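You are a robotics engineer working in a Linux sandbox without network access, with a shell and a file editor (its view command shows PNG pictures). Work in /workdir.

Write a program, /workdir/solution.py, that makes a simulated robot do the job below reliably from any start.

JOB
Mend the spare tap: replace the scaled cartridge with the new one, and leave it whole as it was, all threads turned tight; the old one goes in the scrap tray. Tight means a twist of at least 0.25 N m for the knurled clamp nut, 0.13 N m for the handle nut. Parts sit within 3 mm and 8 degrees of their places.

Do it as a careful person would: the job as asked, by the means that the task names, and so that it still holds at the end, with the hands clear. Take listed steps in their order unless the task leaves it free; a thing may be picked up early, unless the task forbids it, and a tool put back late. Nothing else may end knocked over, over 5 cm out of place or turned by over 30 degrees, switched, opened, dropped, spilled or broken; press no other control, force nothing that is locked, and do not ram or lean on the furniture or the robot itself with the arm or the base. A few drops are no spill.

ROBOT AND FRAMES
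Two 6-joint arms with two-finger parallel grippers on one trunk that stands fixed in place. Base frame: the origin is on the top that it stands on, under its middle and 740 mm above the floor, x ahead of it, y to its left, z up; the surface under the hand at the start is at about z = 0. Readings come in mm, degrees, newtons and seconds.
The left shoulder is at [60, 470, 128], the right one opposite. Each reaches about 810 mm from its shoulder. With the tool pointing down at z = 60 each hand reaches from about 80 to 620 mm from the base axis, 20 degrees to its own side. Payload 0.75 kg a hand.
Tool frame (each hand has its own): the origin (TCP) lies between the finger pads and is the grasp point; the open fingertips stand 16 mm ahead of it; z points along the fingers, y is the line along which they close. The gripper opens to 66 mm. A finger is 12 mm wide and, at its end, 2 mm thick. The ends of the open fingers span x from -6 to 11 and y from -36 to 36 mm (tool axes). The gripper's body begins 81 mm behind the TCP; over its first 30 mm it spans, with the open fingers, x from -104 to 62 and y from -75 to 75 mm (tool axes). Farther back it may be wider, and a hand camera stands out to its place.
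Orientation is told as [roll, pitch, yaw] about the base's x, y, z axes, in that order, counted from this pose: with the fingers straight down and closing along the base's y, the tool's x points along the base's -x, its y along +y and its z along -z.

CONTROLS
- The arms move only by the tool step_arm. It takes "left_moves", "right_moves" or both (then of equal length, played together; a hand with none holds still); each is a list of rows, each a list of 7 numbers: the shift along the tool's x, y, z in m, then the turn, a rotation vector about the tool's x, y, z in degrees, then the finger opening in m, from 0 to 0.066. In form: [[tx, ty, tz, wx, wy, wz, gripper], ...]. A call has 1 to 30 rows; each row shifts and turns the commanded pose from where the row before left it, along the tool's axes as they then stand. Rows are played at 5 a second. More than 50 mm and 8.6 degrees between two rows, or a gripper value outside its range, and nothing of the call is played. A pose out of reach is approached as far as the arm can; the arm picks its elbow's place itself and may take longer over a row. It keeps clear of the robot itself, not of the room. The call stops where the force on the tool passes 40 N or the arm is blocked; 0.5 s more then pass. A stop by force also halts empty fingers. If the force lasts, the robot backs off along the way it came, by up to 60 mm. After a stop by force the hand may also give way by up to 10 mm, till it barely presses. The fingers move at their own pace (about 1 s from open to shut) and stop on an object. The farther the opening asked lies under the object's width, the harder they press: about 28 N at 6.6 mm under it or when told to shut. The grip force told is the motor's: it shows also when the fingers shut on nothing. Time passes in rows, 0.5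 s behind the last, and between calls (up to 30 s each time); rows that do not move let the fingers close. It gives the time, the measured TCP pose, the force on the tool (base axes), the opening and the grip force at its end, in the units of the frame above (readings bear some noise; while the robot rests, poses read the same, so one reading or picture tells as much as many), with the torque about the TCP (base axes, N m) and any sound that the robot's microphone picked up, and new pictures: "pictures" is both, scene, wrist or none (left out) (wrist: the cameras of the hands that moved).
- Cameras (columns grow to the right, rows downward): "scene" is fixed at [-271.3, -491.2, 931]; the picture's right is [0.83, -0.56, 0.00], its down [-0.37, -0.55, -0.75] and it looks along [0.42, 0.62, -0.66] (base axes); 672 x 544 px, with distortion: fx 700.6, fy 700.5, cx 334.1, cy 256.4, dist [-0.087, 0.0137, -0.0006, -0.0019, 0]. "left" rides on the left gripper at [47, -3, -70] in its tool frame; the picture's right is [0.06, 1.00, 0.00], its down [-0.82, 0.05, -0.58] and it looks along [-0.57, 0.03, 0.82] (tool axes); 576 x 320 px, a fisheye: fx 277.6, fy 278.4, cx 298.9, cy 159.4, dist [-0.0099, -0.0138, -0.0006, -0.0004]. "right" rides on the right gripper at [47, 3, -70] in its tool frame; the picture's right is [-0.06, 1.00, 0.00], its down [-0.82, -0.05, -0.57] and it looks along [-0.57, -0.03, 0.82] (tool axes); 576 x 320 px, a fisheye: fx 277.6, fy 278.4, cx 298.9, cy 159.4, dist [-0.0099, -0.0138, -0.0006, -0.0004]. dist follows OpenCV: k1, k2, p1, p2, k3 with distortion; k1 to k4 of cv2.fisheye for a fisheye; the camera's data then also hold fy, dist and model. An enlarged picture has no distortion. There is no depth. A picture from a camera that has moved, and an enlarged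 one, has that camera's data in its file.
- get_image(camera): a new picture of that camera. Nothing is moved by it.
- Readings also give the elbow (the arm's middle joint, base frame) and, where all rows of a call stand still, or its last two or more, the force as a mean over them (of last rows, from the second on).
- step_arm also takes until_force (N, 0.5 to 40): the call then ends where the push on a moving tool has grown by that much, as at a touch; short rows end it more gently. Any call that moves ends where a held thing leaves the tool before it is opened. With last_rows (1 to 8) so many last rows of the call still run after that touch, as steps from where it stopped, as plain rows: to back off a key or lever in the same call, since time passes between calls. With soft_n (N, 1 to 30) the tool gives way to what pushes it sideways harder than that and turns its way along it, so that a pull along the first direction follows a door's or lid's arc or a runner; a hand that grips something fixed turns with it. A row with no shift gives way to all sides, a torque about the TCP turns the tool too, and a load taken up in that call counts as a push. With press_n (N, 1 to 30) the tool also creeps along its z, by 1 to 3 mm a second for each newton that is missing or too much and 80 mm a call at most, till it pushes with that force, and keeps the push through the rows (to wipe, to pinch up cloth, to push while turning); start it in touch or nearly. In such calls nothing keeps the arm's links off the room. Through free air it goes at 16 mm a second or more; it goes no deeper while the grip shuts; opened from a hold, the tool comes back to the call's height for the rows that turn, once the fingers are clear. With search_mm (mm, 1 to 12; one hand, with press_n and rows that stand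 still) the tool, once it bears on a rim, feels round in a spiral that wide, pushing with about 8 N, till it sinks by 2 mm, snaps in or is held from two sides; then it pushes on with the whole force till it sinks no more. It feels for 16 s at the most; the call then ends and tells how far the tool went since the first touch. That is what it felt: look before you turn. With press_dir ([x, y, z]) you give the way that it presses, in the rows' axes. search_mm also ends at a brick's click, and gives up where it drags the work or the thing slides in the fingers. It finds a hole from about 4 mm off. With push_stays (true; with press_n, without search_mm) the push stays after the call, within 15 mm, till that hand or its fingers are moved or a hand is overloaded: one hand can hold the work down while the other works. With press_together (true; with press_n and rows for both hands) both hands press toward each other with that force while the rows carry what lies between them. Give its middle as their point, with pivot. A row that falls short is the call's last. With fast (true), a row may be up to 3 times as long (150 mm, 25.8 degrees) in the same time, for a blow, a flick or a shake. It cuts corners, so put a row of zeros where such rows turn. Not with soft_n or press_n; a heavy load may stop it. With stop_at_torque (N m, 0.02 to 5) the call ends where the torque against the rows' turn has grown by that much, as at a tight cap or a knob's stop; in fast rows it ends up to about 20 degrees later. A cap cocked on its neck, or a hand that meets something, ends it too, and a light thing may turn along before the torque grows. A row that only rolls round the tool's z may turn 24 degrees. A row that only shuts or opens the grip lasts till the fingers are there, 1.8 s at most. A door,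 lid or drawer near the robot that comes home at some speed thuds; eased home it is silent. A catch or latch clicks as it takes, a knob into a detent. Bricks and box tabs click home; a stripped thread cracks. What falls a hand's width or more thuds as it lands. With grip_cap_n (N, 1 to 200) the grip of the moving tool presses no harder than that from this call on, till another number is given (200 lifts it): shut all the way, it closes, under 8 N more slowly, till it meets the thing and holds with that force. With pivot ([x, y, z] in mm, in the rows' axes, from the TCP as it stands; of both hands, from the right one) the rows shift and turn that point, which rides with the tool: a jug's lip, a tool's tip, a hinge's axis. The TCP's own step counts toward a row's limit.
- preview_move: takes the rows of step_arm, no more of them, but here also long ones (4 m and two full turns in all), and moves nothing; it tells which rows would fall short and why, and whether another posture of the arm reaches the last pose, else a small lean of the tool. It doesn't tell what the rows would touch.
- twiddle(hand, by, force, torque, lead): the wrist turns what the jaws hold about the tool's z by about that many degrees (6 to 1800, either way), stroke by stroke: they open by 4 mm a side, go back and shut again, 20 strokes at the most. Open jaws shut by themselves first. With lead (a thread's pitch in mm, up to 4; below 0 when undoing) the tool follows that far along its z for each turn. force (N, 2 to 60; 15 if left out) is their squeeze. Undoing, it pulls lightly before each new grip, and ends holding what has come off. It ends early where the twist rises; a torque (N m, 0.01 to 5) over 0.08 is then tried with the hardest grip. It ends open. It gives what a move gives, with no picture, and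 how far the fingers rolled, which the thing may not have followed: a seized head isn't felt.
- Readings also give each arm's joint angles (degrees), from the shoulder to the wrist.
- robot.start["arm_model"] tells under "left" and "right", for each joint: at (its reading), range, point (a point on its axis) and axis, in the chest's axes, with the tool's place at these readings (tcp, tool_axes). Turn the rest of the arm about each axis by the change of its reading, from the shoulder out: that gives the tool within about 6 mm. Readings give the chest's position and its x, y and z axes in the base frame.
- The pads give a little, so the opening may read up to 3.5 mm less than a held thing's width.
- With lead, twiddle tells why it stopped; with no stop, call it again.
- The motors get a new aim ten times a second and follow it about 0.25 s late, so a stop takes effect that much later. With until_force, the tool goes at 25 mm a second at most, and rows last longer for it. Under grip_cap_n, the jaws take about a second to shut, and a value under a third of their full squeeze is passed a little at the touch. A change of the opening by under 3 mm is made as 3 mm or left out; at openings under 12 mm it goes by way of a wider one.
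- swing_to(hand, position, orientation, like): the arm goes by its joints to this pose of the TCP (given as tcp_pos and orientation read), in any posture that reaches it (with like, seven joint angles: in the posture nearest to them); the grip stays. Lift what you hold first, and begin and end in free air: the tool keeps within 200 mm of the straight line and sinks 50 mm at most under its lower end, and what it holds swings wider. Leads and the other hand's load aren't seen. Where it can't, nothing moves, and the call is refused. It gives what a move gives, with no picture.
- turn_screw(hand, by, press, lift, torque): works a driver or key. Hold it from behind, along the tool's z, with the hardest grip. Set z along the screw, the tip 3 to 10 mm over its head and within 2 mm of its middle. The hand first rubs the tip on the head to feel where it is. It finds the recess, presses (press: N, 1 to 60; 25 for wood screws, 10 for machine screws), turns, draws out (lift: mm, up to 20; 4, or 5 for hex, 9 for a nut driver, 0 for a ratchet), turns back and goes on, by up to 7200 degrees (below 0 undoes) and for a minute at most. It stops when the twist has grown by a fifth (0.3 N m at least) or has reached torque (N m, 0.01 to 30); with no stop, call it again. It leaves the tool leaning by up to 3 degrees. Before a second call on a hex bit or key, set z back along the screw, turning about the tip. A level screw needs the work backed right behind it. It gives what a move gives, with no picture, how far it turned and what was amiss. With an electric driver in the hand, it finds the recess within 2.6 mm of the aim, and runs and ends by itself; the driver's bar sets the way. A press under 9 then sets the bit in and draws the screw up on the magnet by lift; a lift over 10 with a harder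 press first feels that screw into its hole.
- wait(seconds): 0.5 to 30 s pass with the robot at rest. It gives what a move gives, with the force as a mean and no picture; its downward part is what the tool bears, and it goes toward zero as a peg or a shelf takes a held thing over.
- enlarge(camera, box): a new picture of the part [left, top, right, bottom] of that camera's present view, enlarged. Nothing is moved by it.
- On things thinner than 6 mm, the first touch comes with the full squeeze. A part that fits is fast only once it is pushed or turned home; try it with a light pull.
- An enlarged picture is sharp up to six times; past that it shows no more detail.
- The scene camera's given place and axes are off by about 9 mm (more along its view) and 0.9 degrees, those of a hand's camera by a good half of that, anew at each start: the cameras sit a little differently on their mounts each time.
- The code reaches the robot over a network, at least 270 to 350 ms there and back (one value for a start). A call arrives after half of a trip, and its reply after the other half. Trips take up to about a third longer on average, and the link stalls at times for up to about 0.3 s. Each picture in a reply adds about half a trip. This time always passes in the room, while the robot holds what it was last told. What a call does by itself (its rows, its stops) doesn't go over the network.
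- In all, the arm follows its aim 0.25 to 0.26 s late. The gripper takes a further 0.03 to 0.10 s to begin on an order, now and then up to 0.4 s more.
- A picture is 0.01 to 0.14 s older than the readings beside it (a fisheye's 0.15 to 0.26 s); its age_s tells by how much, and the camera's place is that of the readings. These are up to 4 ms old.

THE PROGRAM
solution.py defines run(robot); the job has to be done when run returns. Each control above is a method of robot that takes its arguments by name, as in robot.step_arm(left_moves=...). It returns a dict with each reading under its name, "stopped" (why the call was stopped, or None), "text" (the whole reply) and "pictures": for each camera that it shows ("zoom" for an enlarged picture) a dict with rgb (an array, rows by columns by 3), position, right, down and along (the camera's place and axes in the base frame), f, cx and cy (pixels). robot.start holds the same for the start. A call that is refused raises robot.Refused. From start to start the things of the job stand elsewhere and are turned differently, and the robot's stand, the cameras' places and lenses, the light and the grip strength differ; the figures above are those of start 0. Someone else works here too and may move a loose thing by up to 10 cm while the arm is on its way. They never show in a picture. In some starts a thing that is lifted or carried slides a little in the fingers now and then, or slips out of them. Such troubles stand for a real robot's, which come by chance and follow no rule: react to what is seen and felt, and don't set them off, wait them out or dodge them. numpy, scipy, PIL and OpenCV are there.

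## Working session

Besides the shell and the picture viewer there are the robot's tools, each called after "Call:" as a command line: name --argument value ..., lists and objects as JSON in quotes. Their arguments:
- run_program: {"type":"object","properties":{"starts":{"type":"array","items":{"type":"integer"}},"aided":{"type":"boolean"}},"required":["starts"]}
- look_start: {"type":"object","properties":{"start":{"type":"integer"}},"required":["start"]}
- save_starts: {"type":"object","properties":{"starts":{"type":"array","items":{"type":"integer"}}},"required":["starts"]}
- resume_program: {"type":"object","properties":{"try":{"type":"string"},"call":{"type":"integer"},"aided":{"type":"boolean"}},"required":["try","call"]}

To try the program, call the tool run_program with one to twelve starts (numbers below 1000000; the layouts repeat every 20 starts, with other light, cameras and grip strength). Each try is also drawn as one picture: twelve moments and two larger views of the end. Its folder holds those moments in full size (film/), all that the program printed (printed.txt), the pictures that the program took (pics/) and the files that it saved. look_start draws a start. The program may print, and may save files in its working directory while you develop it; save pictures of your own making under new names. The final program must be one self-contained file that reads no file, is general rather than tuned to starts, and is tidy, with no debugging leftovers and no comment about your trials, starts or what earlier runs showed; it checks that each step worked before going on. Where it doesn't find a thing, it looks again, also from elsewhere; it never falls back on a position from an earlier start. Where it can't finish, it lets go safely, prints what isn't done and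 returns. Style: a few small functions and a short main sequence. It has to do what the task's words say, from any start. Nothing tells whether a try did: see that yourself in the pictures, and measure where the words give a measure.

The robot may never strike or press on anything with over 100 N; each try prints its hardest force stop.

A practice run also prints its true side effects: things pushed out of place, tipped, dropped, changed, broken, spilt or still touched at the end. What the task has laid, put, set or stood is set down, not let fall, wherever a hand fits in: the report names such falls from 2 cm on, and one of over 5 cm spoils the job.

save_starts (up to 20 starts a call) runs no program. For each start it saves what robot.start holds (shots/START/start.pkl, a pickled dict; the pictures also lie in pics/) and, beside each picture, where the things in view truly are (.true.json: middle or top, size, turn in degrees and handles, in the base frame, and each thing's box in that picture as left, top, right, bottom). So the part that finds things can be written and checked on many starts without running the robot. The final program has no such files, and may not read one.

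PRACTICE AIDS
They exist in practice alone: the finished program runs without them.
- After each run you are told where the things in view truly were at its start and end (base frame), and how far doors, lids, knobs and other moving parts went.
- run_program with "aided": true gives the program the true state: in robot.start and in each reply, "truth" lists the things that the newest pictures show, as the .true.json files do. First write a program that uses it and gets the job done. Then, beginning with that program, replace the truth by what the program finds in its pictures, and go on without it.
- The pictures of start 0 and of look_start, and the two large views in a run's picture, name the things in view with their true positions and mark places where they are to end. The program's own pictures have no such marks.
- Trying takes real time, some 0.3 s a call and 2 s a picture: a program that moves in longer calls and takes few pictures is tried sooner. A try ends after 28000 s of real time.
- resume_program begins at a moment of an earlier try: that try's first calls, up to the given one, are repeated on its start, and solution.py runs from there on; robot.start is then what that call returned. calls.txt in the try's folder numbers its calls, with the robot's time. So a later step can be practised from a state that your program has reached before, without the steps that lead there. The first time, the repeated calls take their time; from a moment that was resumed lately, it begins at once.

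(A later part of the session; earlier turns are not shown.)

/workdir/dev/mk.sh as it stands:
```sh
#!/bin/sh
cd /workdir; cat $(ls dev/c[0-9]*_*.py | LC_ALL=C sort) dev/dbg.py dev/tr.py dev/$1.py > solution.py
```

```bash
cd /workdir; cat dev/c8_table.py
```

```text
# ---------------------------------------------------------------- finding things on the table

TRAY_FLOOR, TRAY_RIM = 4.0, 22.0
HOOKED = frame(y=-17, z=181, rx=-53)    # the handle, caught with its lever over the cartridge's stud
LEVER = polyline([(0, 25, 14.7), (0, 78, 14.7)])
BODY = np.r_[circle(26, SLAB_TOP), circle(24, 117)][:, 0]
SPOUT = np.mgrid[-11:11:2j, 0:150:2j, 75:105:2j].reshape(3, -1).T
LOOKOUTS = ((-50, -20, 330, -90, 12), (-50, -20, 330, -90, 32), (-80, 40, 280, -90, 0), (-20, -100, 280, -130, 10),
            (-110, -60, 300, -50, 15), (-90, 0, 280, 0, -10), (-70, 100, 280, 90, 0), (-20, 290, 280, 0, 0),
            (70, 150, 280, -90, 0), (50, 0, 280, -90, 0))


def look_round(arm, tap):
    for lookout in LOOKOUTS:
        arm.travel(arm.within_reach(tap.pose @ hanging(*lookout)), CARRY)
        yield arm.look()


def red(view):
    colours = cv2.cvtColor(cv2.GaussianBlur(view.rgb, (0, 0), 0.7), cv2.COLOR_RGB2HSV_FULL).astype(float)
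    return np.uint8((abs(wrap(colours[..., 0] * 360 / 256 - 2)) < 12) & (colours[..., 1] > 90) & (colours[..., 2] > 25))


def blue(view):
    return np.uint8((tones(view)[..., 2:] > tones(view)[..., :2] + [0.12, 0.08]).all(axis=2))


def changed(tap, view, before):
    """Where the wood, the tray or the slab looks unlike an earlier view from nearly the same pose; soft shadows don't count."""
    pixels = np.indices(view.rgb.shape[1::-1]).T
    ground = view.on_level(pixels.reshape(-1, 2), 15).reshape(*pixels.shape[:2], 3)
    then, near = sample(tones(before), before.project(ground)), np.ones((3, 3))
    now, was = (image @ np.float32([[0.8, 0.8, 0.8], [6, 0, -6], [10, -10, 0]]).T for image in (tones(view), then))
    unlike = np.maximum(now - cv2.dilate(was, near), cv2.erode(was, near) - now).max(axis=2) > 1
    reddish = cv2.erode(np.uint8((then[..., 0] > then[..., 2] + 0.3) & (then[..., 0] > 3.9)), near) > 0
    return np.uint8(unlike & (tap.off_slab(ground) < np.where(reddish, 280, 10)))


def without(view, mask, things):
    """A mask, cleared of the silhouettes of things, each given by its points."""
    hidden = np.zeros_like(mask)
    for points in things:
        if apply(inv(view.pose), points)[:, 2].min() > 0:
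            cv2.fillConvexPoly(hidden, cv2.convexHull(view.project(points).astype(np.int32)), 1)
    return mask * (cv2.dilate(hidden, np.ones((7, 7))) == 0)


def patches(view, mask, z):
    """The hulls, on the level z, of the patches of a mask."""
    mask = cv2.morphologyEx(mask, cv2.MORPH_CLOSE, np.ones((5, 5)))
    lines = [line[:, 0] for line in cv2.findContours(mask, cv2.RETR_EXTERNAL, cv2.CHAIN_APPROX_NONE)[0] if len(line) > 8]
    return [cv2.convexHull(view.on_level(line, z)[:, :2].astype(np.float32))[:, 0] for line in lines]


def small_things(view, mask):
    """The places of a mask's patches that are near and about as large as a part."""
    places = [frame(*(hull.min(axis=0) + hull.max(axis=0)) / 2) for hull in patches(view, mask, 18) if 200 < cv2.contourArea(hull) < 9000]
    sights = [apply(inv(view.pose), place[:3, 3]) for place in places]
    return [place for place, sight in zip(places, sights) if norm(sight) < 600 and norm(sight[:2]) < sight[2]]


def tray_place(view):
    """The place in the scrap tray that lies farthest from its rim, or None."""
    for rim in patches(view, red(view), TRAY_RIM):
        if 5000 < cv2.contourArea(rim) < 17000:
            places = rim.mean(axis=0) + np.mgrid[-40:41:2, -40:41:2].reshape(2, -1).T
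            depth = np.array([cv2.pointPolygonTest(rim, tuple(place), True) for place in places])
            if depth.max() > 34:
                return frame(*places[depth > depth.max() - 2].mean(axis=0), TRAY_FLOOR)


def find_tray(arm, tap):
    for view in look_round(arm, tap):
        tap.tray = tray_place(view)
        if tap.tray is not None:
            return
    raise Trouble("the scrap tray was not found")


def survey(arm, tap):
    """Looks at the table all round the tap, and notes the parts, the tray and the new cartridge."""
    for part in (*COVERS, OLD):
        part.pose = tap.pose @ frame(z=part.seat)
    for view in look_round(arm, tap):
        tap.survey.append(view)
        if tap.tray is None:
            tap.tray = tray_place(view)
        if NEW.pose is None:
            fits = [NEW.fit([picture_of(arm, NEW, place)], place, place, [20, 20, 0, 0, 0, 180], [5, 5, 1, 0.1, 0.1, 5])
                    for place in small_things(view, blue(view))]
            NEW.pose = max([(None, 0.45), *fits], key=lambda fit: fit[1])[0]


def views_of(arm, tap, place):
    """Wide and enlarged views of a place from two sides, on which the tap does not hide it."""
    yaws = bearing(tap.pose[:2, 3] - place[:2, 3]) + np.array([60, -60, 0, 120, -120, 180, 90, -90, 30, -30, 150, -150])
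    tools = [raised(overlooking(place[:2, 3] - back * direction(yaw), height, yaw), place[2, 3])
             for height, back in ((CARRY, 0), (300, 0), (CARRY, 90)) for yaw in yaws]
    for tool in [tool for tool in tools if clearance(tap, tool, hand_points(0, OPEN), obstacles(tap)) >= 1 and arm.reaches(tool)][:2]:
        arm.travel(tool, tool[2, 3])
        yield arm.look(), arm.zoom_on(apply(place, circle(70, 15)), margin=0)


def known_things(tap, but):
    """Points round the tap and round each part whose place is known, but for one."""
    return [apply(part.pose, part.points) for part in PARTS if part is not but and part.pose is not None] + [apply(tap.pose, BODY), apply(tap.pose, SPOUT)]


def chrome(tap, view, known):
    """1 where a picture is smooth and grey, like chrome that mirrors the ceiling, else -1; 0 on known and on large grey things."""
    speckled = cv2.cornerMinEigenVal(tones(view).mean(axis=2), 11) > 0.0004
    grey = np.uint8((warmth(view) < tap.grey + 0.12) & ~speckled)
    large = cv2.morphologyEx(cv2.morphologyEx(grey, cv2.MORPH_CLOSE, np.ones((15, 15))), cv2.MORPH_OPEN, np.ones((131, 131)))
    return (2 * np.float32(grey) - 1) * without(view, 1 - large, known)


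def shine(tap, views, masks, turns, places):
    """For many turns and places of the handle on the ground: how much of what would mirror the ceiling lies on the masks.

    Sets the height of each place.
    """
    points, normals = (vectors @ turns.as_matrix().transpose(0, 2, 1) for vectors in HANDLE.skin())
    places[:, 2] = (SLAB_TOP * (tap.off_slab(points + places[:, None]) < -2) - points[..., 2]).max(axis=1)
    total = 0
    for view, mask in zip(views, masks):
        rays = (places - view.pose[:3, 3]) / norm(places - view.pose[:3, 3], axis=1, keepdims=True)
        facing = np.maximum(0, -(normals * rays[:, None]).sum(axis=2))
        total += (sample(mask, view.project(points + places[:, None])) * facing * (rays[:, 2:] + 2 * facing * normals[..., 2] > 0.1)).sum(axis=1)
    return total / len(views)


def handle_guesses(tap, place, views):
    """The handle can lie or lean anyhow: a swarm of poses climbs onto the chrome in the views; gives the best few."""
    masks = [np.pad(chrome(tap, view, known_things(tap, HANDLE))[1:-1, 1:-1], 1) for view in views]
    chance = np.random.default_rng(0)
    turns = Rotation.from_euler("ZXY", chance.uniform(-1, 1, (6000, 3)) * [180, 45, 180], degrees=True)
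    places = place[:3, 3] + chance.uniform(-25, 25, (6000, 3))
    for size in np.geomspace(6, 0.5, 8):
        blurred = [cv2.GaussianBlur(mask, (0, 0), 2 * size + 2) for mask in masks]
        scores = shine(tap, views, blurred, turns, places)
        for _ in range(int(24 / size ** 0.7)):
            swing, roll, shift = chance.normal(0, size, (3, *places.shape)) * [[[0.025] * 3], [[0, 0.07, 0]], [[0.7] * 3]]
            tried, moved = Rotation.from_rotvec(swing) * turns * Rotation.from_rotvec(roll), places + shift
            found = shine(tap, views, blurred, tried, moved)
            better = found > scores
            turns[better], places[better], scores[better] = tried[better], moved[better], found[better]
        best = np.argsort(-scores)[:max(6, len(scores) // 3)]
        turns, places = turns[best], places[best]
    poses = [frame(*place, *turn.as_rotvec(degrees=True)) @ inv(HANDLE.middle) for place, turn in zip(places, turns)]
    return [rested(tap, HANDLE, pose @ over) for pose, score in zip(poses, scores[best]) if score > 12 for over in (np.eye(4), HANDLE.over)]


def rested(tap, part, pose):
    """The nearest pose in which a part lies flat on the table or the slab; over the slab's rim, the pose itself."""
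    off = tap.off_slab(apply(pose, part.points))
    if off.min() < -2 and off.max() > 0:
        return pose
    rest = max(part.rests, key=lambda rest: rest[2, :3] @ pose[2, :3])
    return frame(*(pose @ part.middle)[:2, 3], SLAB_TOP * (off.max() <= 0), rz=heading(pose)) @ rest


def resting_guesses(tap, part, place, views):
    """For each of a part's rests, on the table or the slab, the poses near a place that fit the views best."""
    off = tap.off_slab(place[:3, 3])
    for level, rest in itertools.product([0] * bool(off > -15) + [SLAB_TOP] * bool(off < 15), part.rests):
        turns = lean(rest) > 45
        for yaw in range(0, 360 if turns else 1, 45):
            yield fit_outline(views, part.round, raised(place, level) @ frame(rz=yaw) @ rest, raised(place, level + 12),
                              [24, 24, 0, 0, 0, 22 * turns], [3, 3, 0.1, 0.1, 0.1, 5 * turns + 0.01], count=2)[0]


def best_fit(tap, part, views, fits):
    """The best of some pairs (pose, share on edges); for the handle, a lever that lies on chrome counts as well."""
    masks = [(view, chrome(tap, view, [])) for view in views if part is HANDLE]

    def worth(fit):
        return fit[1] + sum(0.1 * sample(mask, view.project(apply(fit[0], LEVER))).mean() / len(masks) for view, mask in masks)
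    return max(fits, key=worth, default=(None, 0))


def recognise(tap, part, place, wide, close):
    """The pose near a place that fits these views of a part best, and its share on edges."""
    def refined(pose, outline, spans, spread):
        return fit_outline(close, outline, pose, frame(*(pose @ part.middle)[:3, 3]), spans, spread, count=1)
    if part is HANDLE:
        guesses = [tap.pose @ frame(rz=yaw) @ HOOKED for yaw in range(-90, 91, 5)] if place[2, 3] else handle_guesses(tap, place, close)
        fits = [refined(pose, part.whole, [3, 3, 3, 0, 0, 0], [3, 3, 2, 3, 3, 5]) for pose in guesses]
    else:
        fits = [refined(pose, part.round, [2, 2, 0, 0, 0, 0], [3, 3, 1.5, 2, 2, 5]) for pose in resting_guesses(tap, part, place, wide)]
    pose, share = best_fit(tap, part, close, fits)
    return part.fit(close, pose, frame(*(pose @ part.middle)[:3, 3]), [0, 0, 0, 0, 0, 45], [1] * 6) if part in (OLD, NEW) else (pose, share)


def suspects(arm, tap, part, last):
    """Places where a lost part may be: near its last one, then where the table has changed since the survey."""
    tried = [tap.pose[:2, 3], last]
    if part is HANDLE and norm(last - tap.pose[:2, 3]) < 100:
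        yield frame(*apply(tap.pose, (0, 15, 130)))
    if norm(last - tap.pose[:2, 3]) > 45:
        yield frame(*last)
    known = known_things(tap, part) + [apply(tap.pose @ frame(z=other.seat), other.points) for other in (DOME, HANDLE, HANDLE_NUT)]
    for before in sorted(tap.survey, key=lambda view: norm(view.on_level([(288, 70)], 0)[0, :2] - last)):
        arm.travel(arm.pose_at(before.joints), CARRY)
        view = arm.look()
        mask = changed(tap, view, before) | blue(view) * (part is NEW)
        for place in sorted(small_things(view, without(view, mask, known)), key=lambda place: norm(place[:2, 3] - last)):
            if norm(tried - place[:2, 3], axis=1).min() > 12:
                tried.append(place[:2, 3])
                yield place


def search(arm, tap, part):
    """The pose of a part that has fallen or been moved: on the tap, or anywhere round it. Speckles make a fit less sure."""
    last, best = (tap.pose if part.pose is None else part.pose @ part.middle)[:2, 3], (None, 0.42)
    pose = seen_on_tap(arm, tap, part) if part.pose is not None and norm(last - tap.pose[:2, 3]) < 100 else None
    if pose is not None:
        return pose
    for place in suspects(arm, tap, part, last):
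        views = list(views_of(arm, tap, place))
        pose, share = recognise(tap, part, place, *zip(*views)) if views else (None, 0)
        if share > (0.6 if part is not HANDLE and tap.off_slab(place[:3, 3]) < 40 else 0.47):
            return pose
        best = max(best, (pose, share), key=lambda fit: fit[1])
    if best[0] is None:
        raise Trouble(f"the {part.name} was not found")
    return best[0]


# ---------------------------------------------------------------- taking a part from the table

def measured(part, view, guess, span):
    """The pose near a guess at which a resting part fits a view, and its share on edges."""
    about, spread = frame(*(guess @ part.middle)[:3, 3]), [3, 3, 1, 1, 1, 5]
    if part is HANDLE and lean(guess) > 45:
        return fit_outline([view], part.whole, guess, about, [span, span, 0, 0, 0, 8], spread)
    return part.fit([view], guess, about, [span, span, 0, 0, 0, 45], spread)


def hover(arm, tap, part, pose, grasp):
    """Holds the open hand short of a grasp and measures the part anew, also as if it lay the other way up; gives the view."""
    arm.travel(pose @ grasp @ SHORT, CARRY)
    view = picture_of(arm, part, pose)
    for span, enough in ((6, 0.45), (20, 0.29)):
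        fits = [measured(part, view, pose, span)]
        if part in (HANDLE, CLAMP_NUT):
            found, share = measured(part, view, pose @ part.over, span)
            fits.append((found, share - 0.08))
        found, share = best_fit(tap, part, [view], fits)
        if share > enough:
            part.pose = found
            return view
    raise Trouble(f"the {part.name} is not where it was")


def lug_side(view, pose):
    """The quarter turn at which a cartridge's lug shows blue beside its body, or None."""
    mask = np.float32(blue(view))
    body = view.project(apply(pose, np.r_[circle(16, 0), circle(16, 31.1)][:, 0]))
    cv2.fillConvexPoly(mask, cv2.convexHull(body.astype(np.int32)), 0)
    lug = np.mgrid[-2:3:2, 17:19, 23:32:2].reshape(3, 1, -1).T
    shares = {turn: sample(mask, view.project(apply(pose @ frame(rz=turn), lug))).mean() for turn in (0, 90, 180, 270)}
    return max(shares, key=shares.get) if max(shares.values()) > 0.3 else None


def find_lug(arm, tap, part):
    """Looks at a standing cartridge from several sides till its lug shows; tells whether it did."""
    for turn in (90, 0, -90, 180, 45, -45):
        for pose, grasp in usable(arm, tap, part, part.turned(part.pose, part.grasp, [turn])):
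            quarter = lug_side(hover(arm, tap, part, pose, grasp), part.pose)
            if quarter is not None:
                part.pose = part.pose @ frame(rz=quarter)
                return True
    return False


def drag(arm, tap, part):
    """Draws a part that the fingers cannot get round into the open, with their shut tips on its top."""
    tool, shift = way_out(arm, tap, part)
    tap.tried.append(tool)
    arm.travel(tool @ SHORT, CARRY)
    arm.grip(0)
    arm.settle(raised(tool, 8), TIP, within=1.0, pace=7)
    sink(arm, TIP, (tool @ TIP)[2, 3] - 3)
    arm.glide(shift @ arm.planned, 5)
    withdraw(arm, 50)
    part.pose = shift @ part.pose
    part.pose = search(arm, tap, part)


def approach(arm, tap, part, wanted):
    """Brings the hand short of a grasp of a resting part; gives the grasp, and whether it is the wanted one."""
    if part is NEW and (near_mast(part.pose) or not find_lug(arm, tap, part)):
        wanted = None
    for _ in range(6):
        way = way_up(arm, tap, part, wanted)
        if way is None:
            drag(arm, tap, part)
            continue
        tap.tried.append(way[0] @ way[1])
        hover(arm, tap, part, *way[:2])
        if abs(difference(part.pose, way[0])).max() < 6:
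            return way[1:]
    raise Trouble(f"the {part.name} does not lie still")


def lift(arm, part, grasp):
    """Raises a part that has just been taken; one that is to swing down in the fingers is pinched lightly meanwhile."""
    carried = part.carried(part.pose, grasp)
    if carried is grasp:
        arm.move(raised(arm.pose, 30), 8)
    else:
        arm.grip(0, force=1.5)
        arm.move(arm.within_reach(raised(arm.pose, 110)), 5)
        arm.grip(0)
        part.held = inv(carried)
        inspect(arm, part)
    check_hold(arm, part)


def pick_up(arm, tap, part, wanted):
    """Takes a part from the table by the wanted grasp; if it lies badly for that, it is first set down better."""
    if part.pose is None:
        part.pose = search(arm, tap, part)
    for _ in range(7):
        grasp, good = approach(arm, tap, part, wanted)
        arm.grip(part.span(grasp) + SLACK)
        arm.move(part.pose @ grasp @ SHORT)
        close_on(arm, part, part.pose, grasp)
        lift(arm, part, grasp)
        if good:
            return tap.tried.clear()
        park(arm, tap, part)
    raise Trouble(f"the {part.name} could not be taken")
```

```bash
cd /workdir; sh dev/mk.sh e17; python -c "import ast;ast.parse(open('solution.py').read())"; cat dev/tr.py | head -80; cat dev/dr.sh dev/ev.sh
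```

```text
def traces():
    for n in ('fit_mount','find_slab','survey','close_on','inspect','loosen','sink','set_down','take_off','find_tray','tray_place','way_up','lift','drag','find_lug','pick_up','put_on','seen_on_tap','lug_side','screw_on','press_home','recognise','search','empty_hand'): trace(globals(),n,n not in('close_on','sink','set_down','take_off','lug_side','way_up','pick_up'))
    trace(Tap,'sight'); trace(Arm,'stir')
    r=Arm.roll
    def roll(a,angle,*x,**k):
        ok=r(a,angle,*x,**k); print('    roll %.1f'%angle,'Mz %.2f'%a.moment[2],'F',a.force,'w',a.width,'g',a.reply['left_grip_force'],'j7 %.1f'%a.joints[5]); return ok
    Arm.roll=roll
    rec=empty_hand
    def recover2(a,tap,part):
        G['tr']=G.get('tr',0)+1
        state(a,'TROUBLE',tap.pose); tell(a,'cartridge','nut','ring','dome','handle','tray','tap'); keep_state(a,tap,'trouble%d'%G['tr'])
        return rec(a,tap,part)
    globals()['empty_hand']=recover2
    att=attempt
    def attempt2(step,a,tap,part):
        if 'cal' not in G: G['cal']=1; KEEP['survey']=tap.survey; KEEP['T0']=tap.pose; print('offsets',a.offsets,'slab',tap.slab.height,len(tap.slab.patches),'NEW',NEW.pose is not None,'tray',tap.tray is not None); keep_state(a,tap,'cal')
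        ok=att(step,a,tap,part); keep_state(a,tap,step.__name__+' '+part.name); return ok
    globals()['attempt']=attempt2
    ch=changed
    def changed2(tap,view,before):
        KEEP.setdefault('changed',[]).append([view,before]); return ch(tap,view,before)
    globals()['changed']=changed2
    rg=recognise
    def recognise2(tap,part,place,wide,close):
        KEEP.setdefault('recognise',[]).append([part.name,tap.pose,place,list(wide),list(close)]); return rg(tap,part,place,wide,close)
    globals()['recognise']=recognise2
NAMES={'handle nut':'handle nut','handle':'tap handle','dome cover':'dome cover','stop ring':'stop ring','clamp nut':'clamp nut','old cartridge':'scaled cartridge','new cartridge':'new cartridge'}
def truth_of(a,part):
    for cam in ('scene','left'):
        for t in a.robot.get_image(camera=cam).get('truth',[]):
            if t['name'].endswith(NAMES[part.name]): return t
def rel_truth(a,tap,part,tag):
    t=truth_of(a,part)
    if t is None: print('TRUTH',tag,part.name,'not in view'); return None
    rel=np.array(t['centre'])-[*G['t0'][:2],0]; print('TRUTH',tag,part.name,rel,'tilt',t['tilt'],'yaw',t['yaw']); return rel,t
def believed(tap,part,tag):
    p=inv(tap.pose)@part.pose; print('MINE ',tag,part.name,(p@part.middle)[:3,3],'tilt %.0f'%np.degrees(np.arccos(p[2,2].clip(-1,1))),'yaw %.0f'%heading(p))
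def force_drops(robot,chance,budget):
    """chance(part, start pose, shift) -> probability of a forced drop in this call"""
    rng=np.random.default_rng(int(abs(robot.start['left_tcp_pos'][0]*10+robot.start['left_tcp_pos'][2]*1000))+G.get('seed',0))
    send=Arm.send
    def send2(a,rows,rest,**o):
        part=next((p for p in PARTS if p.held is not None),None)
        if part is not None and a.opening==0 and len(rows)>=3 and budget.get(part,0)>0:
            shift=a.pose[:3,:3]@(np.array(rows)[:,:3].sum(0)*1000)
            if norm(shift)>25 and rng.random()<chance(part,a.pose,shift):
                budget[part]-=1; k=int(rng.integers(1,len(rows)))
                send(a,rows[:k],1); print('DROP',part.name,'tool at',(inv(G['tap'].pose)@a.pose)[:3,3],'n',a.robot.n)
                a.robot.step_arm(left_moves=[[0,0,0,0,0,0,0.066]]*3); a.robot.wait(seconds=3)
                if a.pose[2,3]<120: a.robot.step_arm(left_moves=[[0,0,-0.03,0,0,0,0.066]]*2)
                a.note(a.robot.wait(seconds=1)); a.opening=OPEN; a.aim=a.joints+SAG; a.anchor()
                rel_truth(a,G['tap'],part,'fell')
                raise Trouble('forced drop')
        return send(a,rows,rest,**o)
    Arm.send=send2
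    se=search
    def search2(a,tap,part):
        pose=se(a,tap,part); old,part.pose=part.pose,pose; believed(tap,part,'found'); rel_truth(a,tap,part,'found'); part.pose=old; return pose
    globals()['search']=search2
    ft=find_tap
    def find_tap2(a):
        G['t0']=np.array([t for t in robot.start['truth'] if t['name']=='handle nut'][0]['centre']); G['tap']=ft(a); return G['tap']
    globals()['find_tap']=find_tap2
#!/bin/sh
cd /workdir; for d in runs/${1}*/; do echo "== $d"; grep -E "^DROP|^TRUTH|^MINE|^Mishap|^RESULT|^ *drag|recognise|Error|^  # " ${d}out.txt | grep -vE "heard: (pop|snap|thud)'\]|forced drop|TRUTH found|-> .None, 0|handle nut|dome cover|stop ring" | sed -E 's/ t [0-9]+$//; s/.*recognise .*, (0\.[0-9]+)\) n ([0-9]+)/~\1@\2/; s/  +/ /g; s/; the commanded pose is now the measured one//; s/\. /  /g' | cut -c1-${2:-110} | awk '/^~/{printf "%s ",$0; r=1; next} {if(r)print ""; r=0; print}' | uniq; done
#!/bin/sh
cd /workdir; for d in runs/${1}_*/; do echo "== $d $(wc -l < ${d}calls.txt) calls $(grep -cE '^(DONE|Done)' ${d}out.txt) done"; grep -E "^Mishap|^  # |^FAILED|^Not done|^[A-Za-z]*Error" ${d}out.txt | grep -vE "heard: (pop|snap)'\]" | sed 's/; the commanded pose is now the measured one//; s/hardest press[^,]*,[^,]*,//' | cut -c1-${2:-150} | head -${3:-8}; done
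```

Call:
run_program --starts '[101,105,106,107,109,110,112,113]' --aided true

```text
start 101: the program ran to its end; ended at 1027 s after 603 calls; force stops 0; side effects: none; picture: runs/051_start101/film.png
truly, at the start (base frame, mm): new cartridge middle [110.0, 24.0, 41.0], turned -101.0 degrees; tap handle middle [270.0, 187.0, 154.0], turned -180.0 degrees; dome cover middle [270.0, 152.0, 117.0], turned 180.0 degrees; handle nut middle [270.0, 153.0, 174.0], turned -180.0 degrees; scrap top [343.0, -82.0, 4.0], turned -56.0 degrees; sediment cartridge middle [305.0, -332.0, 50.0], turned -90.0 degrees; water filter base middle [270.0, -568.0, 34.0], turned -90.0 degrees; carbon cartridge middle [205.0, -332.0, 50.0], turned -90.0 degrees; mineral cartridge middle [405.0, -332.0, 50.0], turned -90.0 degrees; housing seal middle [405.0, -477.0, 19.0], turned -90.0 degrees; spare tap body middle [270.0, 193.0, 58.0], turned 180.0 degrees; housing seal middle [405.0, -567.0, 19.0], turned -90.0 degrees; seal rest middle [405.0, -567.0, 8.0], turned -90.0 degrees; leaflet middle [576.0, -567.0, 133.0], turned -90.0 degrees; housing seal middle [405.0, -658.0, 19.0], turned -90.0 degrees; flow knob middle [325.0, -253.0, 13.0], turned -90.0 degrees
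truly, at the end (base frame, mm): new cartridge middle [110.0, 24.0, 41.0], turned -101.0 degrees; tap handle middle [65.0, 178.0, 9.0], turned 140.0 degrees; dome cover middle [270.0, 153.0, 117.0], turned 180.0 degrees; handle nut middle [281.0, 442.0, 9.0], turned -87.0 degrees; scaled cartridge middle [270.0, 155.0, 132.0], turned -180.0 degrees; scrap top [343.0, -82.0, 4.0], turned -56.0 degrees; spare tap body middle [270.0, 193.0, 58.0], turned 180.0 degrees; sediment cartridge middle [305.0, -332.0, 50.0], turned -90.0 degrees; water filter base middle [270.0, -568.0, 34.0], turned -90.0 degrees; carbon cartridge middle [205.0, -332.0, 50.0], turned -90.0 degrees; mineral cartridge middle [405.0, -332.0, 50.0], turned -90.0 degrees; housing seal middle [405.0, -477.0, 19.0], turned -90.0 degrees; housing seal middle [405.0, -567.0, 19.0], turned -90.0 degrees; seal rest middle [405.0, -567.0, 8.0], turned -90.0 degrees; small plastic tub middle [105.0, -187.0, 32.0], turned -85.0 degrees; leaflet middle [576.0, -567.0, 133.0], turned -90.0 degrees

start 105: the program ran to its end; ended at 1210 s after 612 calls; force stops 0; side effects: tp lever was dropped, not set down; picture: runs/051_start105/film.png
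truly, at the start (base frame, mm): new cartridge middle [170.0, 42.0, 41.0], turned 70.0 degrees; tap handle middle [270.0, 237.0, 154.0], turned -180.0 degrees; dome cover middle [270.0, 202.0, 117.0], turned 180.0 degrees; handle nut middle [270.0, 203.0, 174.0], turned -180.0 degrees; scrap top [314.0, -1.0, 4.0], turned -40.0 degrees; spare tap body middle [270.0, 243.0, 58.0], turned 180.0 degrees; water filter base middle [270.0, -518.0, 34.0], turned -90.0 degrees; housing seal middle [405.0, -427.0, 19.0], turned -90.0 degrees; housing seal middle [405.0, -517.0, 19.0], turned -90.0 degrees; sediment cartridge middle [305.0, -282.0, 50.0], turned -90.0 degrees; seal rest middle [405.0, -517.0, 8.0], turned -90.0 degrees; leaflet middle [531.0, 283.0, 133.0], turned -89.0 degrees; carbon cartridge middle [205.0, -282.0, 50.0], turned -90.0 degrees; mineral cartridge middle [405.0, -282.0, 50.0], turned -90.0 degrees; housing seal middle [405.0, -607.0, 19.0], turned -90.0 degrees; leaflet middle [576.0, -517.0, 133.0], turned -90.0 degrees
truly, at the end (base frame, mm): new cartridge middle [170.0, 42.0, 41.0], turned 70.0 degrees; tap handle middle [66.0, 231.0, 9.0], turned 141.0 degrees; dome cover middle [270.0, 202.0, 117.0], turned 180.0 degrees; handle nut middle [282.0, 492.0, 9.0], turned -87.0 degrees; scaled cartridge middle [270.0, 205.0, 132.0], turned 180.0 degrees; scrap top [314.0, -1.0, 4.0], turned -40.0 degrees; spare tap body middle [270.0, 243.0, 58.0], turned 180.0 degrees; water filter base middle [270.0, -518.0, 34.0], turned -90.0 degrees; housing seal middle [405.0, -427.0, 19.0], turned -90.0 degrees; housing seal middle [405.0, -517.0, 19.0], turned -90.0 degrees; sediment cartridge middle [305.0, -282.0, 50.0], turned -90.0 degrees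; seal rest middle [405.0, -517.0, 8.0], turned -90.0 degrees; carbon cartridge middle [205.0, -282.0, 50.0], turned -90.0 degrees; scrap tray middle [314.0, -1.0, 11.0], turned -40.0 degrees; mineral cartridge middle [405.0, -282.0, 50.0], turned -90.0 degrees; housing seal middle [405.0, -607.0, 19.0], turned -90.0 degrees

start 106: the program ran to its end; ended at 1135 s after 539 calls; force stops 0; side effects: tp lever is still touched; tp lever was dropped, not set down; picture: runs/051_start106/film.png
truly, at the start (base frame, mm): new cartridge middle [128.0, -53.0, 41.0], turned 131.0 degrees; tap handle middle [270.0, 187.0, 154.0], turned -180.0 degrees; dome cover middle [270.0, 152.0, 117.0], turned 180.0 degrees; handle nut middle [270.0, 153.0, 174.0], turned -180.0 degrees; scrap top [338.0, -22.0, 4.0], turned -85.0 degrees; sediment cartridge middle [305.0, -332.0, 50.0], turned -90.0 degrees; water filter base middle [270.0, -568.0, 34.0], turned -90.0 degrees; carbon cartridge middle [205.0, -332.0, 50.0], turned -90.0 degrees; housing seal middle [405.0, -477.0, 19.0], turned -90.0 degrees; mineral cartridge middle [405.0, -332.0, 50.0], turned -90.0 degrees; housing seal middle [405.0, -567.0, 19.0], turned -90.0 degrees; seal rest middle [405.0, -567.0, 8.0], turned -90.0 degrees; leaflet middle [545.0, 161.0, 133.0], turned -82.0 degrees; spare tap body middle [270.0, 193.0, 58.0], turned 180.0 degrees; leaflet middle [576.0, -567.0, 133.0], turned -90.0 degrees; housing seal middle [405.0, -658.0, 19.0], turned -90.0 degrees
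truly, at the end (base frame, mm): new cartridge middle [128.0, -53.0, 41.0], turned 131.0 degrees; stop ring middle [270.0, 153.0, 132.0], turned -180.0 degrees; tap handle middle [236.0, 333.0, 182.0], turned -46.0 degrees; dome cover middle [270.0, 153.0, 117.0], turned 180.0 degrees; handle nut middle [282.0, 441.0, 9.0], turned -85.0 degrees; scaled cartridge middle [270.0, 155.0, 132.0], turned -180.0 degrees; scrap top [338.0, -22.0, 4.0], turned -85.0 degrees; spare tap body middle [270.0, 193.0, 58.0], turned 180.0 degrees; sediment cartridge middle [305.0, -332.0, 50.0], turned -90.0 degrees; water filter base middle [270.0, -568.0, 34.0], turned -90.0 degrees; carbon cartridge middle [205.0, -332.0, 50.0], turned -90.0 degrees; housing seal middle [405.0, -477.0, 19.0], turned -90.0 degrees; mineral cartridge middle [405.0, -332.0, 50.0], turned -90.0 degrees; housing seal middle [405.0, -567.0, 19.0], turned -90.0 degrees; seal rest middle [405.0, -567.0, 8.0], turned -90.0 degrees; leaflet middle [576.0, -567.0, 133.0], turned -90.0 degrees

start 107: the program ran to its end; ended at 1281 s after 624 calls; force stops 0; side effects: tp lever was dropped, not set down; picture: runs/051_start107/film.png
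truly, at the start (base frame, mm): new cartridge middle [264.0, -24.0, 41.0], turned 81.0 degrees; tap handle middle [320.0, 187.0, 154.0], turned -180.0 degrees; dome cover middle [320.0, 152.0, 117.0], turned 180.0 degrees; handle nut middle [320.0, 153.0, 174.0], turned -180.0 degrees; scrap top [428.0, -22.0, 4.0], turned -104.0 degrees; spare tap body middle [320.0, 193.0, 58.0], turned 180.0 degrees; carbon cartridge middle [255.0, -332.0, 50.0], turned -90.0 degrees; sediment cartridge middle [355.0, -332.0, 50.0], turned -90.0 degrees; water filter base middle [320.0, -568.0, 34.0], turned -90.0 degrees; mineral cartridge middle [455.0, -332.0, 50.0], turned -90.0 degrees; housing seal middle [455.0, -477.0, 19.0], turned -90.0 degrees; leaflet middle [595.0, 281.0, 133.0], turned -86.0 degrees; housing seal middle [455.0, -567.0, 19.0], turned -90.0 degrees; seal rest middle [455.0, -567.0, 8.0], turned -90.0 degrees; inlet elbow middle [275.0, -244.0, 18.0], turned -90.0 degrees; flow knob middle [375.0, -253.0, 13.0], turned -90.0 degrees
truly, at the end (base frame, mm): new cartridge middle [264.0, -24.0, 41.0], turned 81.0 degrees; tap handle middle [115.0, 178.0, 9.0], turned 141.0 degrees; dome cover middle [319.0, 152.0, 117.0], turned 180.0 degrees; handle nut middle [333.0, 443.0, 9.0], turned -89.0 degrees; scaled cartridge middle [319.0, 154.0, 132.0], turned 180.0 degrees; scrap top [428.0, -22.0, 4.0], turned -104.0 degrees; spare tap body middle [320.0, 193.0, 58.0], turned 180.0 degrees; carbon cartridge middle [255.0, -332.0, 50.0], turned -90.0 degrees; sediment cartridge middle [355.0, -332.0, 50.0], turned -90.0 degrees; water filter base middle [320.0, -568.0, 34.0], turned -90.0 degrees; mineral cartridge middle [455.0, -332.0, 50.0],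 turned -90.0 degrees; housing seal middle [455.0, -477.0, 19.0], turned -90.0 degrees; small plastic tub middle [155.0, -187.0, 32.0], turned -85.0 degrees; housing seal middle [455.0, -567.0, 19.0], turned -90.0 degrees; seal rest middle [455.0, -567.0, 8.0], turned -90.0 degrees; inlet elbow middle [275.0, -244.0, 18.0], turned -90.0 degrees

start 109: the program ran to its end; ended at 1302 s after 578 calls; force stops 0; side effects: tp lever was dropped, not set down; picture: runs/051_start109/film.png
truly, at the start (base frame, mm): new cartridge middle [312.0, 60.0, 41.0], turned -24.0 degrees; tap handle middle [320.0, 237.0, 154.0], turned -180.0 degrees; dome cover middle [320.0, 202.0, 117.0], turned 180.0 degrees; handle nut middle [320.0, 203.0, 174.0], turned -180.0 degrees; scrap top [331.0, -80.0, 4.0], turned -99.0 degrees; water filter base middle [320.0, -518.0, 34.0], turned -90.0 degrees; leaflet middle [547.0, 295.0, 133.0], turned -101.0 degrees; carbon cartridge middle [255.0, -282.0, 50.0], turned -90.0 degrees; sediment cartridge middle [355.0, -282.0, 50.0], turned -90.0 degrees; housing seal middle [455.0, -427.0, 19.0], turned -90.0 degrees; housing seal middle [455.0, -517.0, 19.0], turned -90.0 degrees; spare tap body middle [320.0, 243.0, 58.0], turned 180.0 degrees; seal rest middle [455.0, -517.0, 8.0], turned -90.0 degrees; mineral cartridge middle [455.0, -282.0, 50.0], turned -90.0 degrees; housing seal middle [455.0, -607.0, 19.0], turned -90.0 degrees; leaflet middle [626.0, -517.0, 133.0], turned -90.0 degrees
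truly, at the end (base frame, mm): new cartridge middle [312.0, 60.0, 41.0], turned -24.0 degrees; tap handle middle [114.0, 230.0, 9.0], turned 139.0 degrees; dome cover middle [320.0, 203.0, 117.0], turned 180.0 degrees; handle nut middle [332.0, 493.0, 9.0], turned -95.0 degrees; scaled cartridge middle [320.0, 205.0, 132.0], turned -180.0 degrees; scrap top [331.0, -80.0, 4.0], turned -99.0 degrees; spare tap body middle [320.0, 243.0, 58.0], turned 180.0 degrees; water filter base middle [320.0, -518.0, 34.0], turned -90.0 degrees; carbon cartridge middle [255.0, -282.0, 50.0], turned -90.0 degrees; sediment cartridge middle [355.0, -282.0, 50.0], turned -90.0 degrees; housing seal middle [455.0, -427.0, 19.0], turned -90.0 degrees; housing seal middle [455.0, -517.0, 19.0], turned -90.0 degrees; small plastic tub middle [155.0, -137.0, 32.0], turned -85.0 degrees; seal rest middle [455.0, -517.0, 8.0], turned -90.0 degrees; mineral cartridge middle [455.0, -282.0, 50.0], turned -90.0 degrees; housing seal middle [455.0, -607.0, 19.0], turned -90.0 degrees

start 110: the program ran to its end; ended at 1173 s after 550 calls; force stops 0; side effects: tp lever was dropped, not set down; picture: runs/051_start110/film.png
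truly, at the start (base frame, mm): new cartridge middle [228.0, 84.0, 41.0], turned -152.0 degrees; tap handle middle [320.0, 237.0, 154.0], turned -180.0 degrees; dome cover middle [320.0, 202.0, 117.0], turned 180.0 degrees; handle nut middle [320.0, 203.0, 174.0], turned -180.0 degrees; scrap top [367.0, 1.0, 4.0], turned 32.0 degrees; water filter base middle [320.0, -518.0, 34.0], turned -90.0 degrees; carbon cartridge middle [255.0, -282.0, 50.0], turned -90.0 degrees; sediment cartridge middle [355.0, -282.0, 50.0], turned -90.0 degrees; spare tap body middle [320.0, 243.0, 58.0], turned 180.0 degrees; housing seal middle [455.0, -427.0, 19.0], turned -90.0 degrees; housing seal middle [455.0, -517.0, 19.0], turned -90.0 degrees; seal rest middle [455.0, -517.0, 8.0], turned -90.0 degrees; mineral cartridge middle [455.0, -282.0, 50.0], turned -90.0 degrees; housing seal middle [455.0, -607.0, 19.0], turned -90.0 degrees; leaflet middle [626.0, -517.0, 133.0], turned -90.0 degrees; inlet elbow middle [275.0, -194.0, 18.0], turned -90.0 degrees
truly, at the end (base frame, mm): new cartridge middle [272.0, 52.0, 41.0], turned -144.0 degrees; tap handle middle [116.0, 230.0, 9.0], turned 141.0 degrees; dome cover middle [320.0, 203.0, 117.0], turned 180.0 degrees; handle nut middle [334.0, 492.0, 9.0], turned -96.0 degrees; scaled cartridge middle [320.0, 205.0, 132.0], turned -180.0 degrees; scrap top [367.0, 1.0, 4.0], turned 32.0 degrees; spare tap body middle [320.0, 243.0, 58.0], turned 180.0 degrees; water filter base middle [320.0, -518.0, 34.0], turned -90.0 degrees; carbon cartridge middle [255.0, -282.0, 50.0], turned -90.0 degrees; sediment cartridge middle [355.0, -282.0, 50.0], turned -90.0 degrees; scrap tray middle [367.0, 1.0, 11.0], turned 32.0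 degrees; housing seal middle [455.0, -427.0, 19.0], turned -90.0 degrees; housing seal middle [455.0, -517.0, 19.0], turned -90.0 degrees; small plastic tub middle [155.0, -137.0, 32.0], turned -85.0 degrees; seal rest middle [455.0, -517.0, 8.0], turned -90.0 degrees; mineral cartridge middle [455.0, -282.0, 50.0], turned -90.0 degrees

start 112: the program ran to its end; ended at 1228 s after 618 calls; force stops 0; side effects: tp new on the floor; tp lever was dropped, not set down; picture: runs/051_start112/film.png
truly, at the start (base frame, mm): new cartridge middle [116.0, 133.0, 41.0], turned 31.0 degrees; tap handle middle [270.0, 187.0, 154.0], turned -180.0 degrees; dome cover middle [270.0, 152.0, 117.0], turned 180.0 degrees; handle nut middle [270.0, 153.0, 174.0], turned -180.0 degrees; scrap top [285.0, -81.0, 4.0], turned 127.0 degrees; sediment cartridge middle [305.0, -332.0, 50.0], turned -90.0 degrees; water filter base middle [270.0, -568.0, 34.0], turned -90.0 degrees; carbon cartridge middle [205.0, -332.0, 50.0], turned -90.0 degrees; housing seal middle [405.0, -477.0, 19.0], turned -90.0 degrees; mineral cartridge middle [405.0, -332.0, 50.0], turned -90.0 degrees; spare tap body middle [270.0, 193.0, 58.0], turned 180.0 degrees; housing seal middle [405.0, -567.0, 19.0], turned -90.0 degrees; seal rest middle [405.0, -567.0, 8.0], turned -90.0 degrees; housing seal middle [405.0, -658.0, 19.0], turned -90.0 degrees; leaflet middle [576.0, -567.0, 133.0], turned -90.0 degrees; leaflet middle [521.0, 160.0, 133.0], turned -91.0 degrees
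truly, at the end (base frame, mm): stop ring middle [270.0, 153.0, 132.0], turned -180.0 degrees; tap handle middle [66.0, 178.0, 9.0], turned 140.0 degrees; dome cover middle [270.0, 153.0, 117.0], turned 180.0 degrees; handle nut middle [285.0, 442.0, 9.0], turned -86.0 degrees; scaled cartridge middle [270.0, 155.0, 132.0], turned -180.0 degrees; scrap top [285.0, -81.0, 4.0], turned 127.0 degrees; spare tap body middle [270.0, 193.0, 58.0], turned 180.0 degrees; sediment cartridge middle [305.0, -332.0, 50.0], turned -90.0 degrees; water filter base middle [270.0, -568.0, 34.0], turned -90.0 degrees; carbon cartridge middle [205.0, -332.0, 50.0], turned -90.0 degrees; housing seal middle [405.0, -477.0, 19.0], turned -90.0 degrees; mineral cartridge middle [405.0, -332.0, 50.0], turned -90.0 degrees; housing seal middle [405.0, -567.0, 19.0], turned -90.0 degrees; scrap tray middle [285.0, -81.0, 11.0], turned 127.0 degrees; seal rest middle [405.0, -567.0, 8.0], turned -90.0 degrees; small plastic tub middle [105.0, -187.0, 32.0], turned -85.0 degrees

start 113: the program ran to its end; ended at 1350 s after 599 calls; force stops 0; side effects: tp lever was dropped, not set down; picture: runs/051_start113/film.png
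truly, at the start (base frame, mm): new cartridge middle [165.0, -1.0, 41.0], turned 175.0 degrees; tap handle middle [270.0, 187.0, 154.0], turned -180.0 degrees; dome cover middle [270.0, 152.0, 117.0], turned 180.0 degrees; handle nut middle [270.0, 153.0, 174.0], turned -180.0 degrees; scrap top [292.0, -111.0, 4.0], turned 130.0 degrees; spare tap body middle [270.0, 193.0, 58.0], turned 180.0 degrees; sediment cartridge middle [305.0, -332.0, 50.0], turned -90.0 degrees; water filter base middle [270.0, -568.0, 34.0], turned -90.0 degrees; carbon cartridge middle [205.0, -332.0, 50.0], turned -90.0 degrees; mineral cartridge middle [405.0, -332.0, 50.0], turned -90.0 degrees; housing seal middle [405.0, -477.0, 19.0], turned -90.0 degrees; leaflet middle [499.0, 102.0, 133.0], turned -95.0 degrees; housing seal middle [405.0, -567.0, 19.0], turned -90.0 degrees; seal rest middle [405.0, -567.0, 8.0], turned -90.0 degrees; leaflet middle [576.0, -567.0, 133.0], turned -90.0 degrees; housing seal middle [405.0, -658.0, 19.0], turned -90.0 degrees
truly, at the end (base frame, mm): new cartridge middle [165.0, -1.0, 41.0], turned 175.0 degrees; tap handle middle [119.0, 135.0, 9.0], turned -148.0 degrees; dome cover middle [270.0, 153.0, 117.0], turned -180.0 degrees; handle nut middle [287.0, 441.0, 9.0], turned -86.0 degrees; scaled cartridge middle [270.0, 155.0, 132.0], turned -180.0 degrees; scrap top [292.0, -111.0, 4.0], turned 130.0 degrees; spare tap body middle [270.0, 193.0, 58.0], turned -180.0 degrees; scrap tray middle [292.0, -111.0, 11.0], turned 130.0 degrees; small plastic tub middle [105.0, -187.0, 32.0], turned -85.0 degrees; sediment cartridge middle [305.0, -332.0, 50.0], turned -90.0 degrees; water filter base middle [270.0, -568.0, 34.0], turned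 -90.0 degrees; carbon cartridge middle [205.0, -332.0, 50.0], turned -90.0 degrees; mineral cartridge middle [405.0, -332.0, 50.0], turned -90.0 degrees; housing seal middle [405.0, -477.0, 19.0], turned -90.0 degrees; housing seal middle [405.0, -567.0, 19.0], turned -90.0 degrees; seal rest middle [405.0, -567.0, 8.0], turned -90.0 degrees
```

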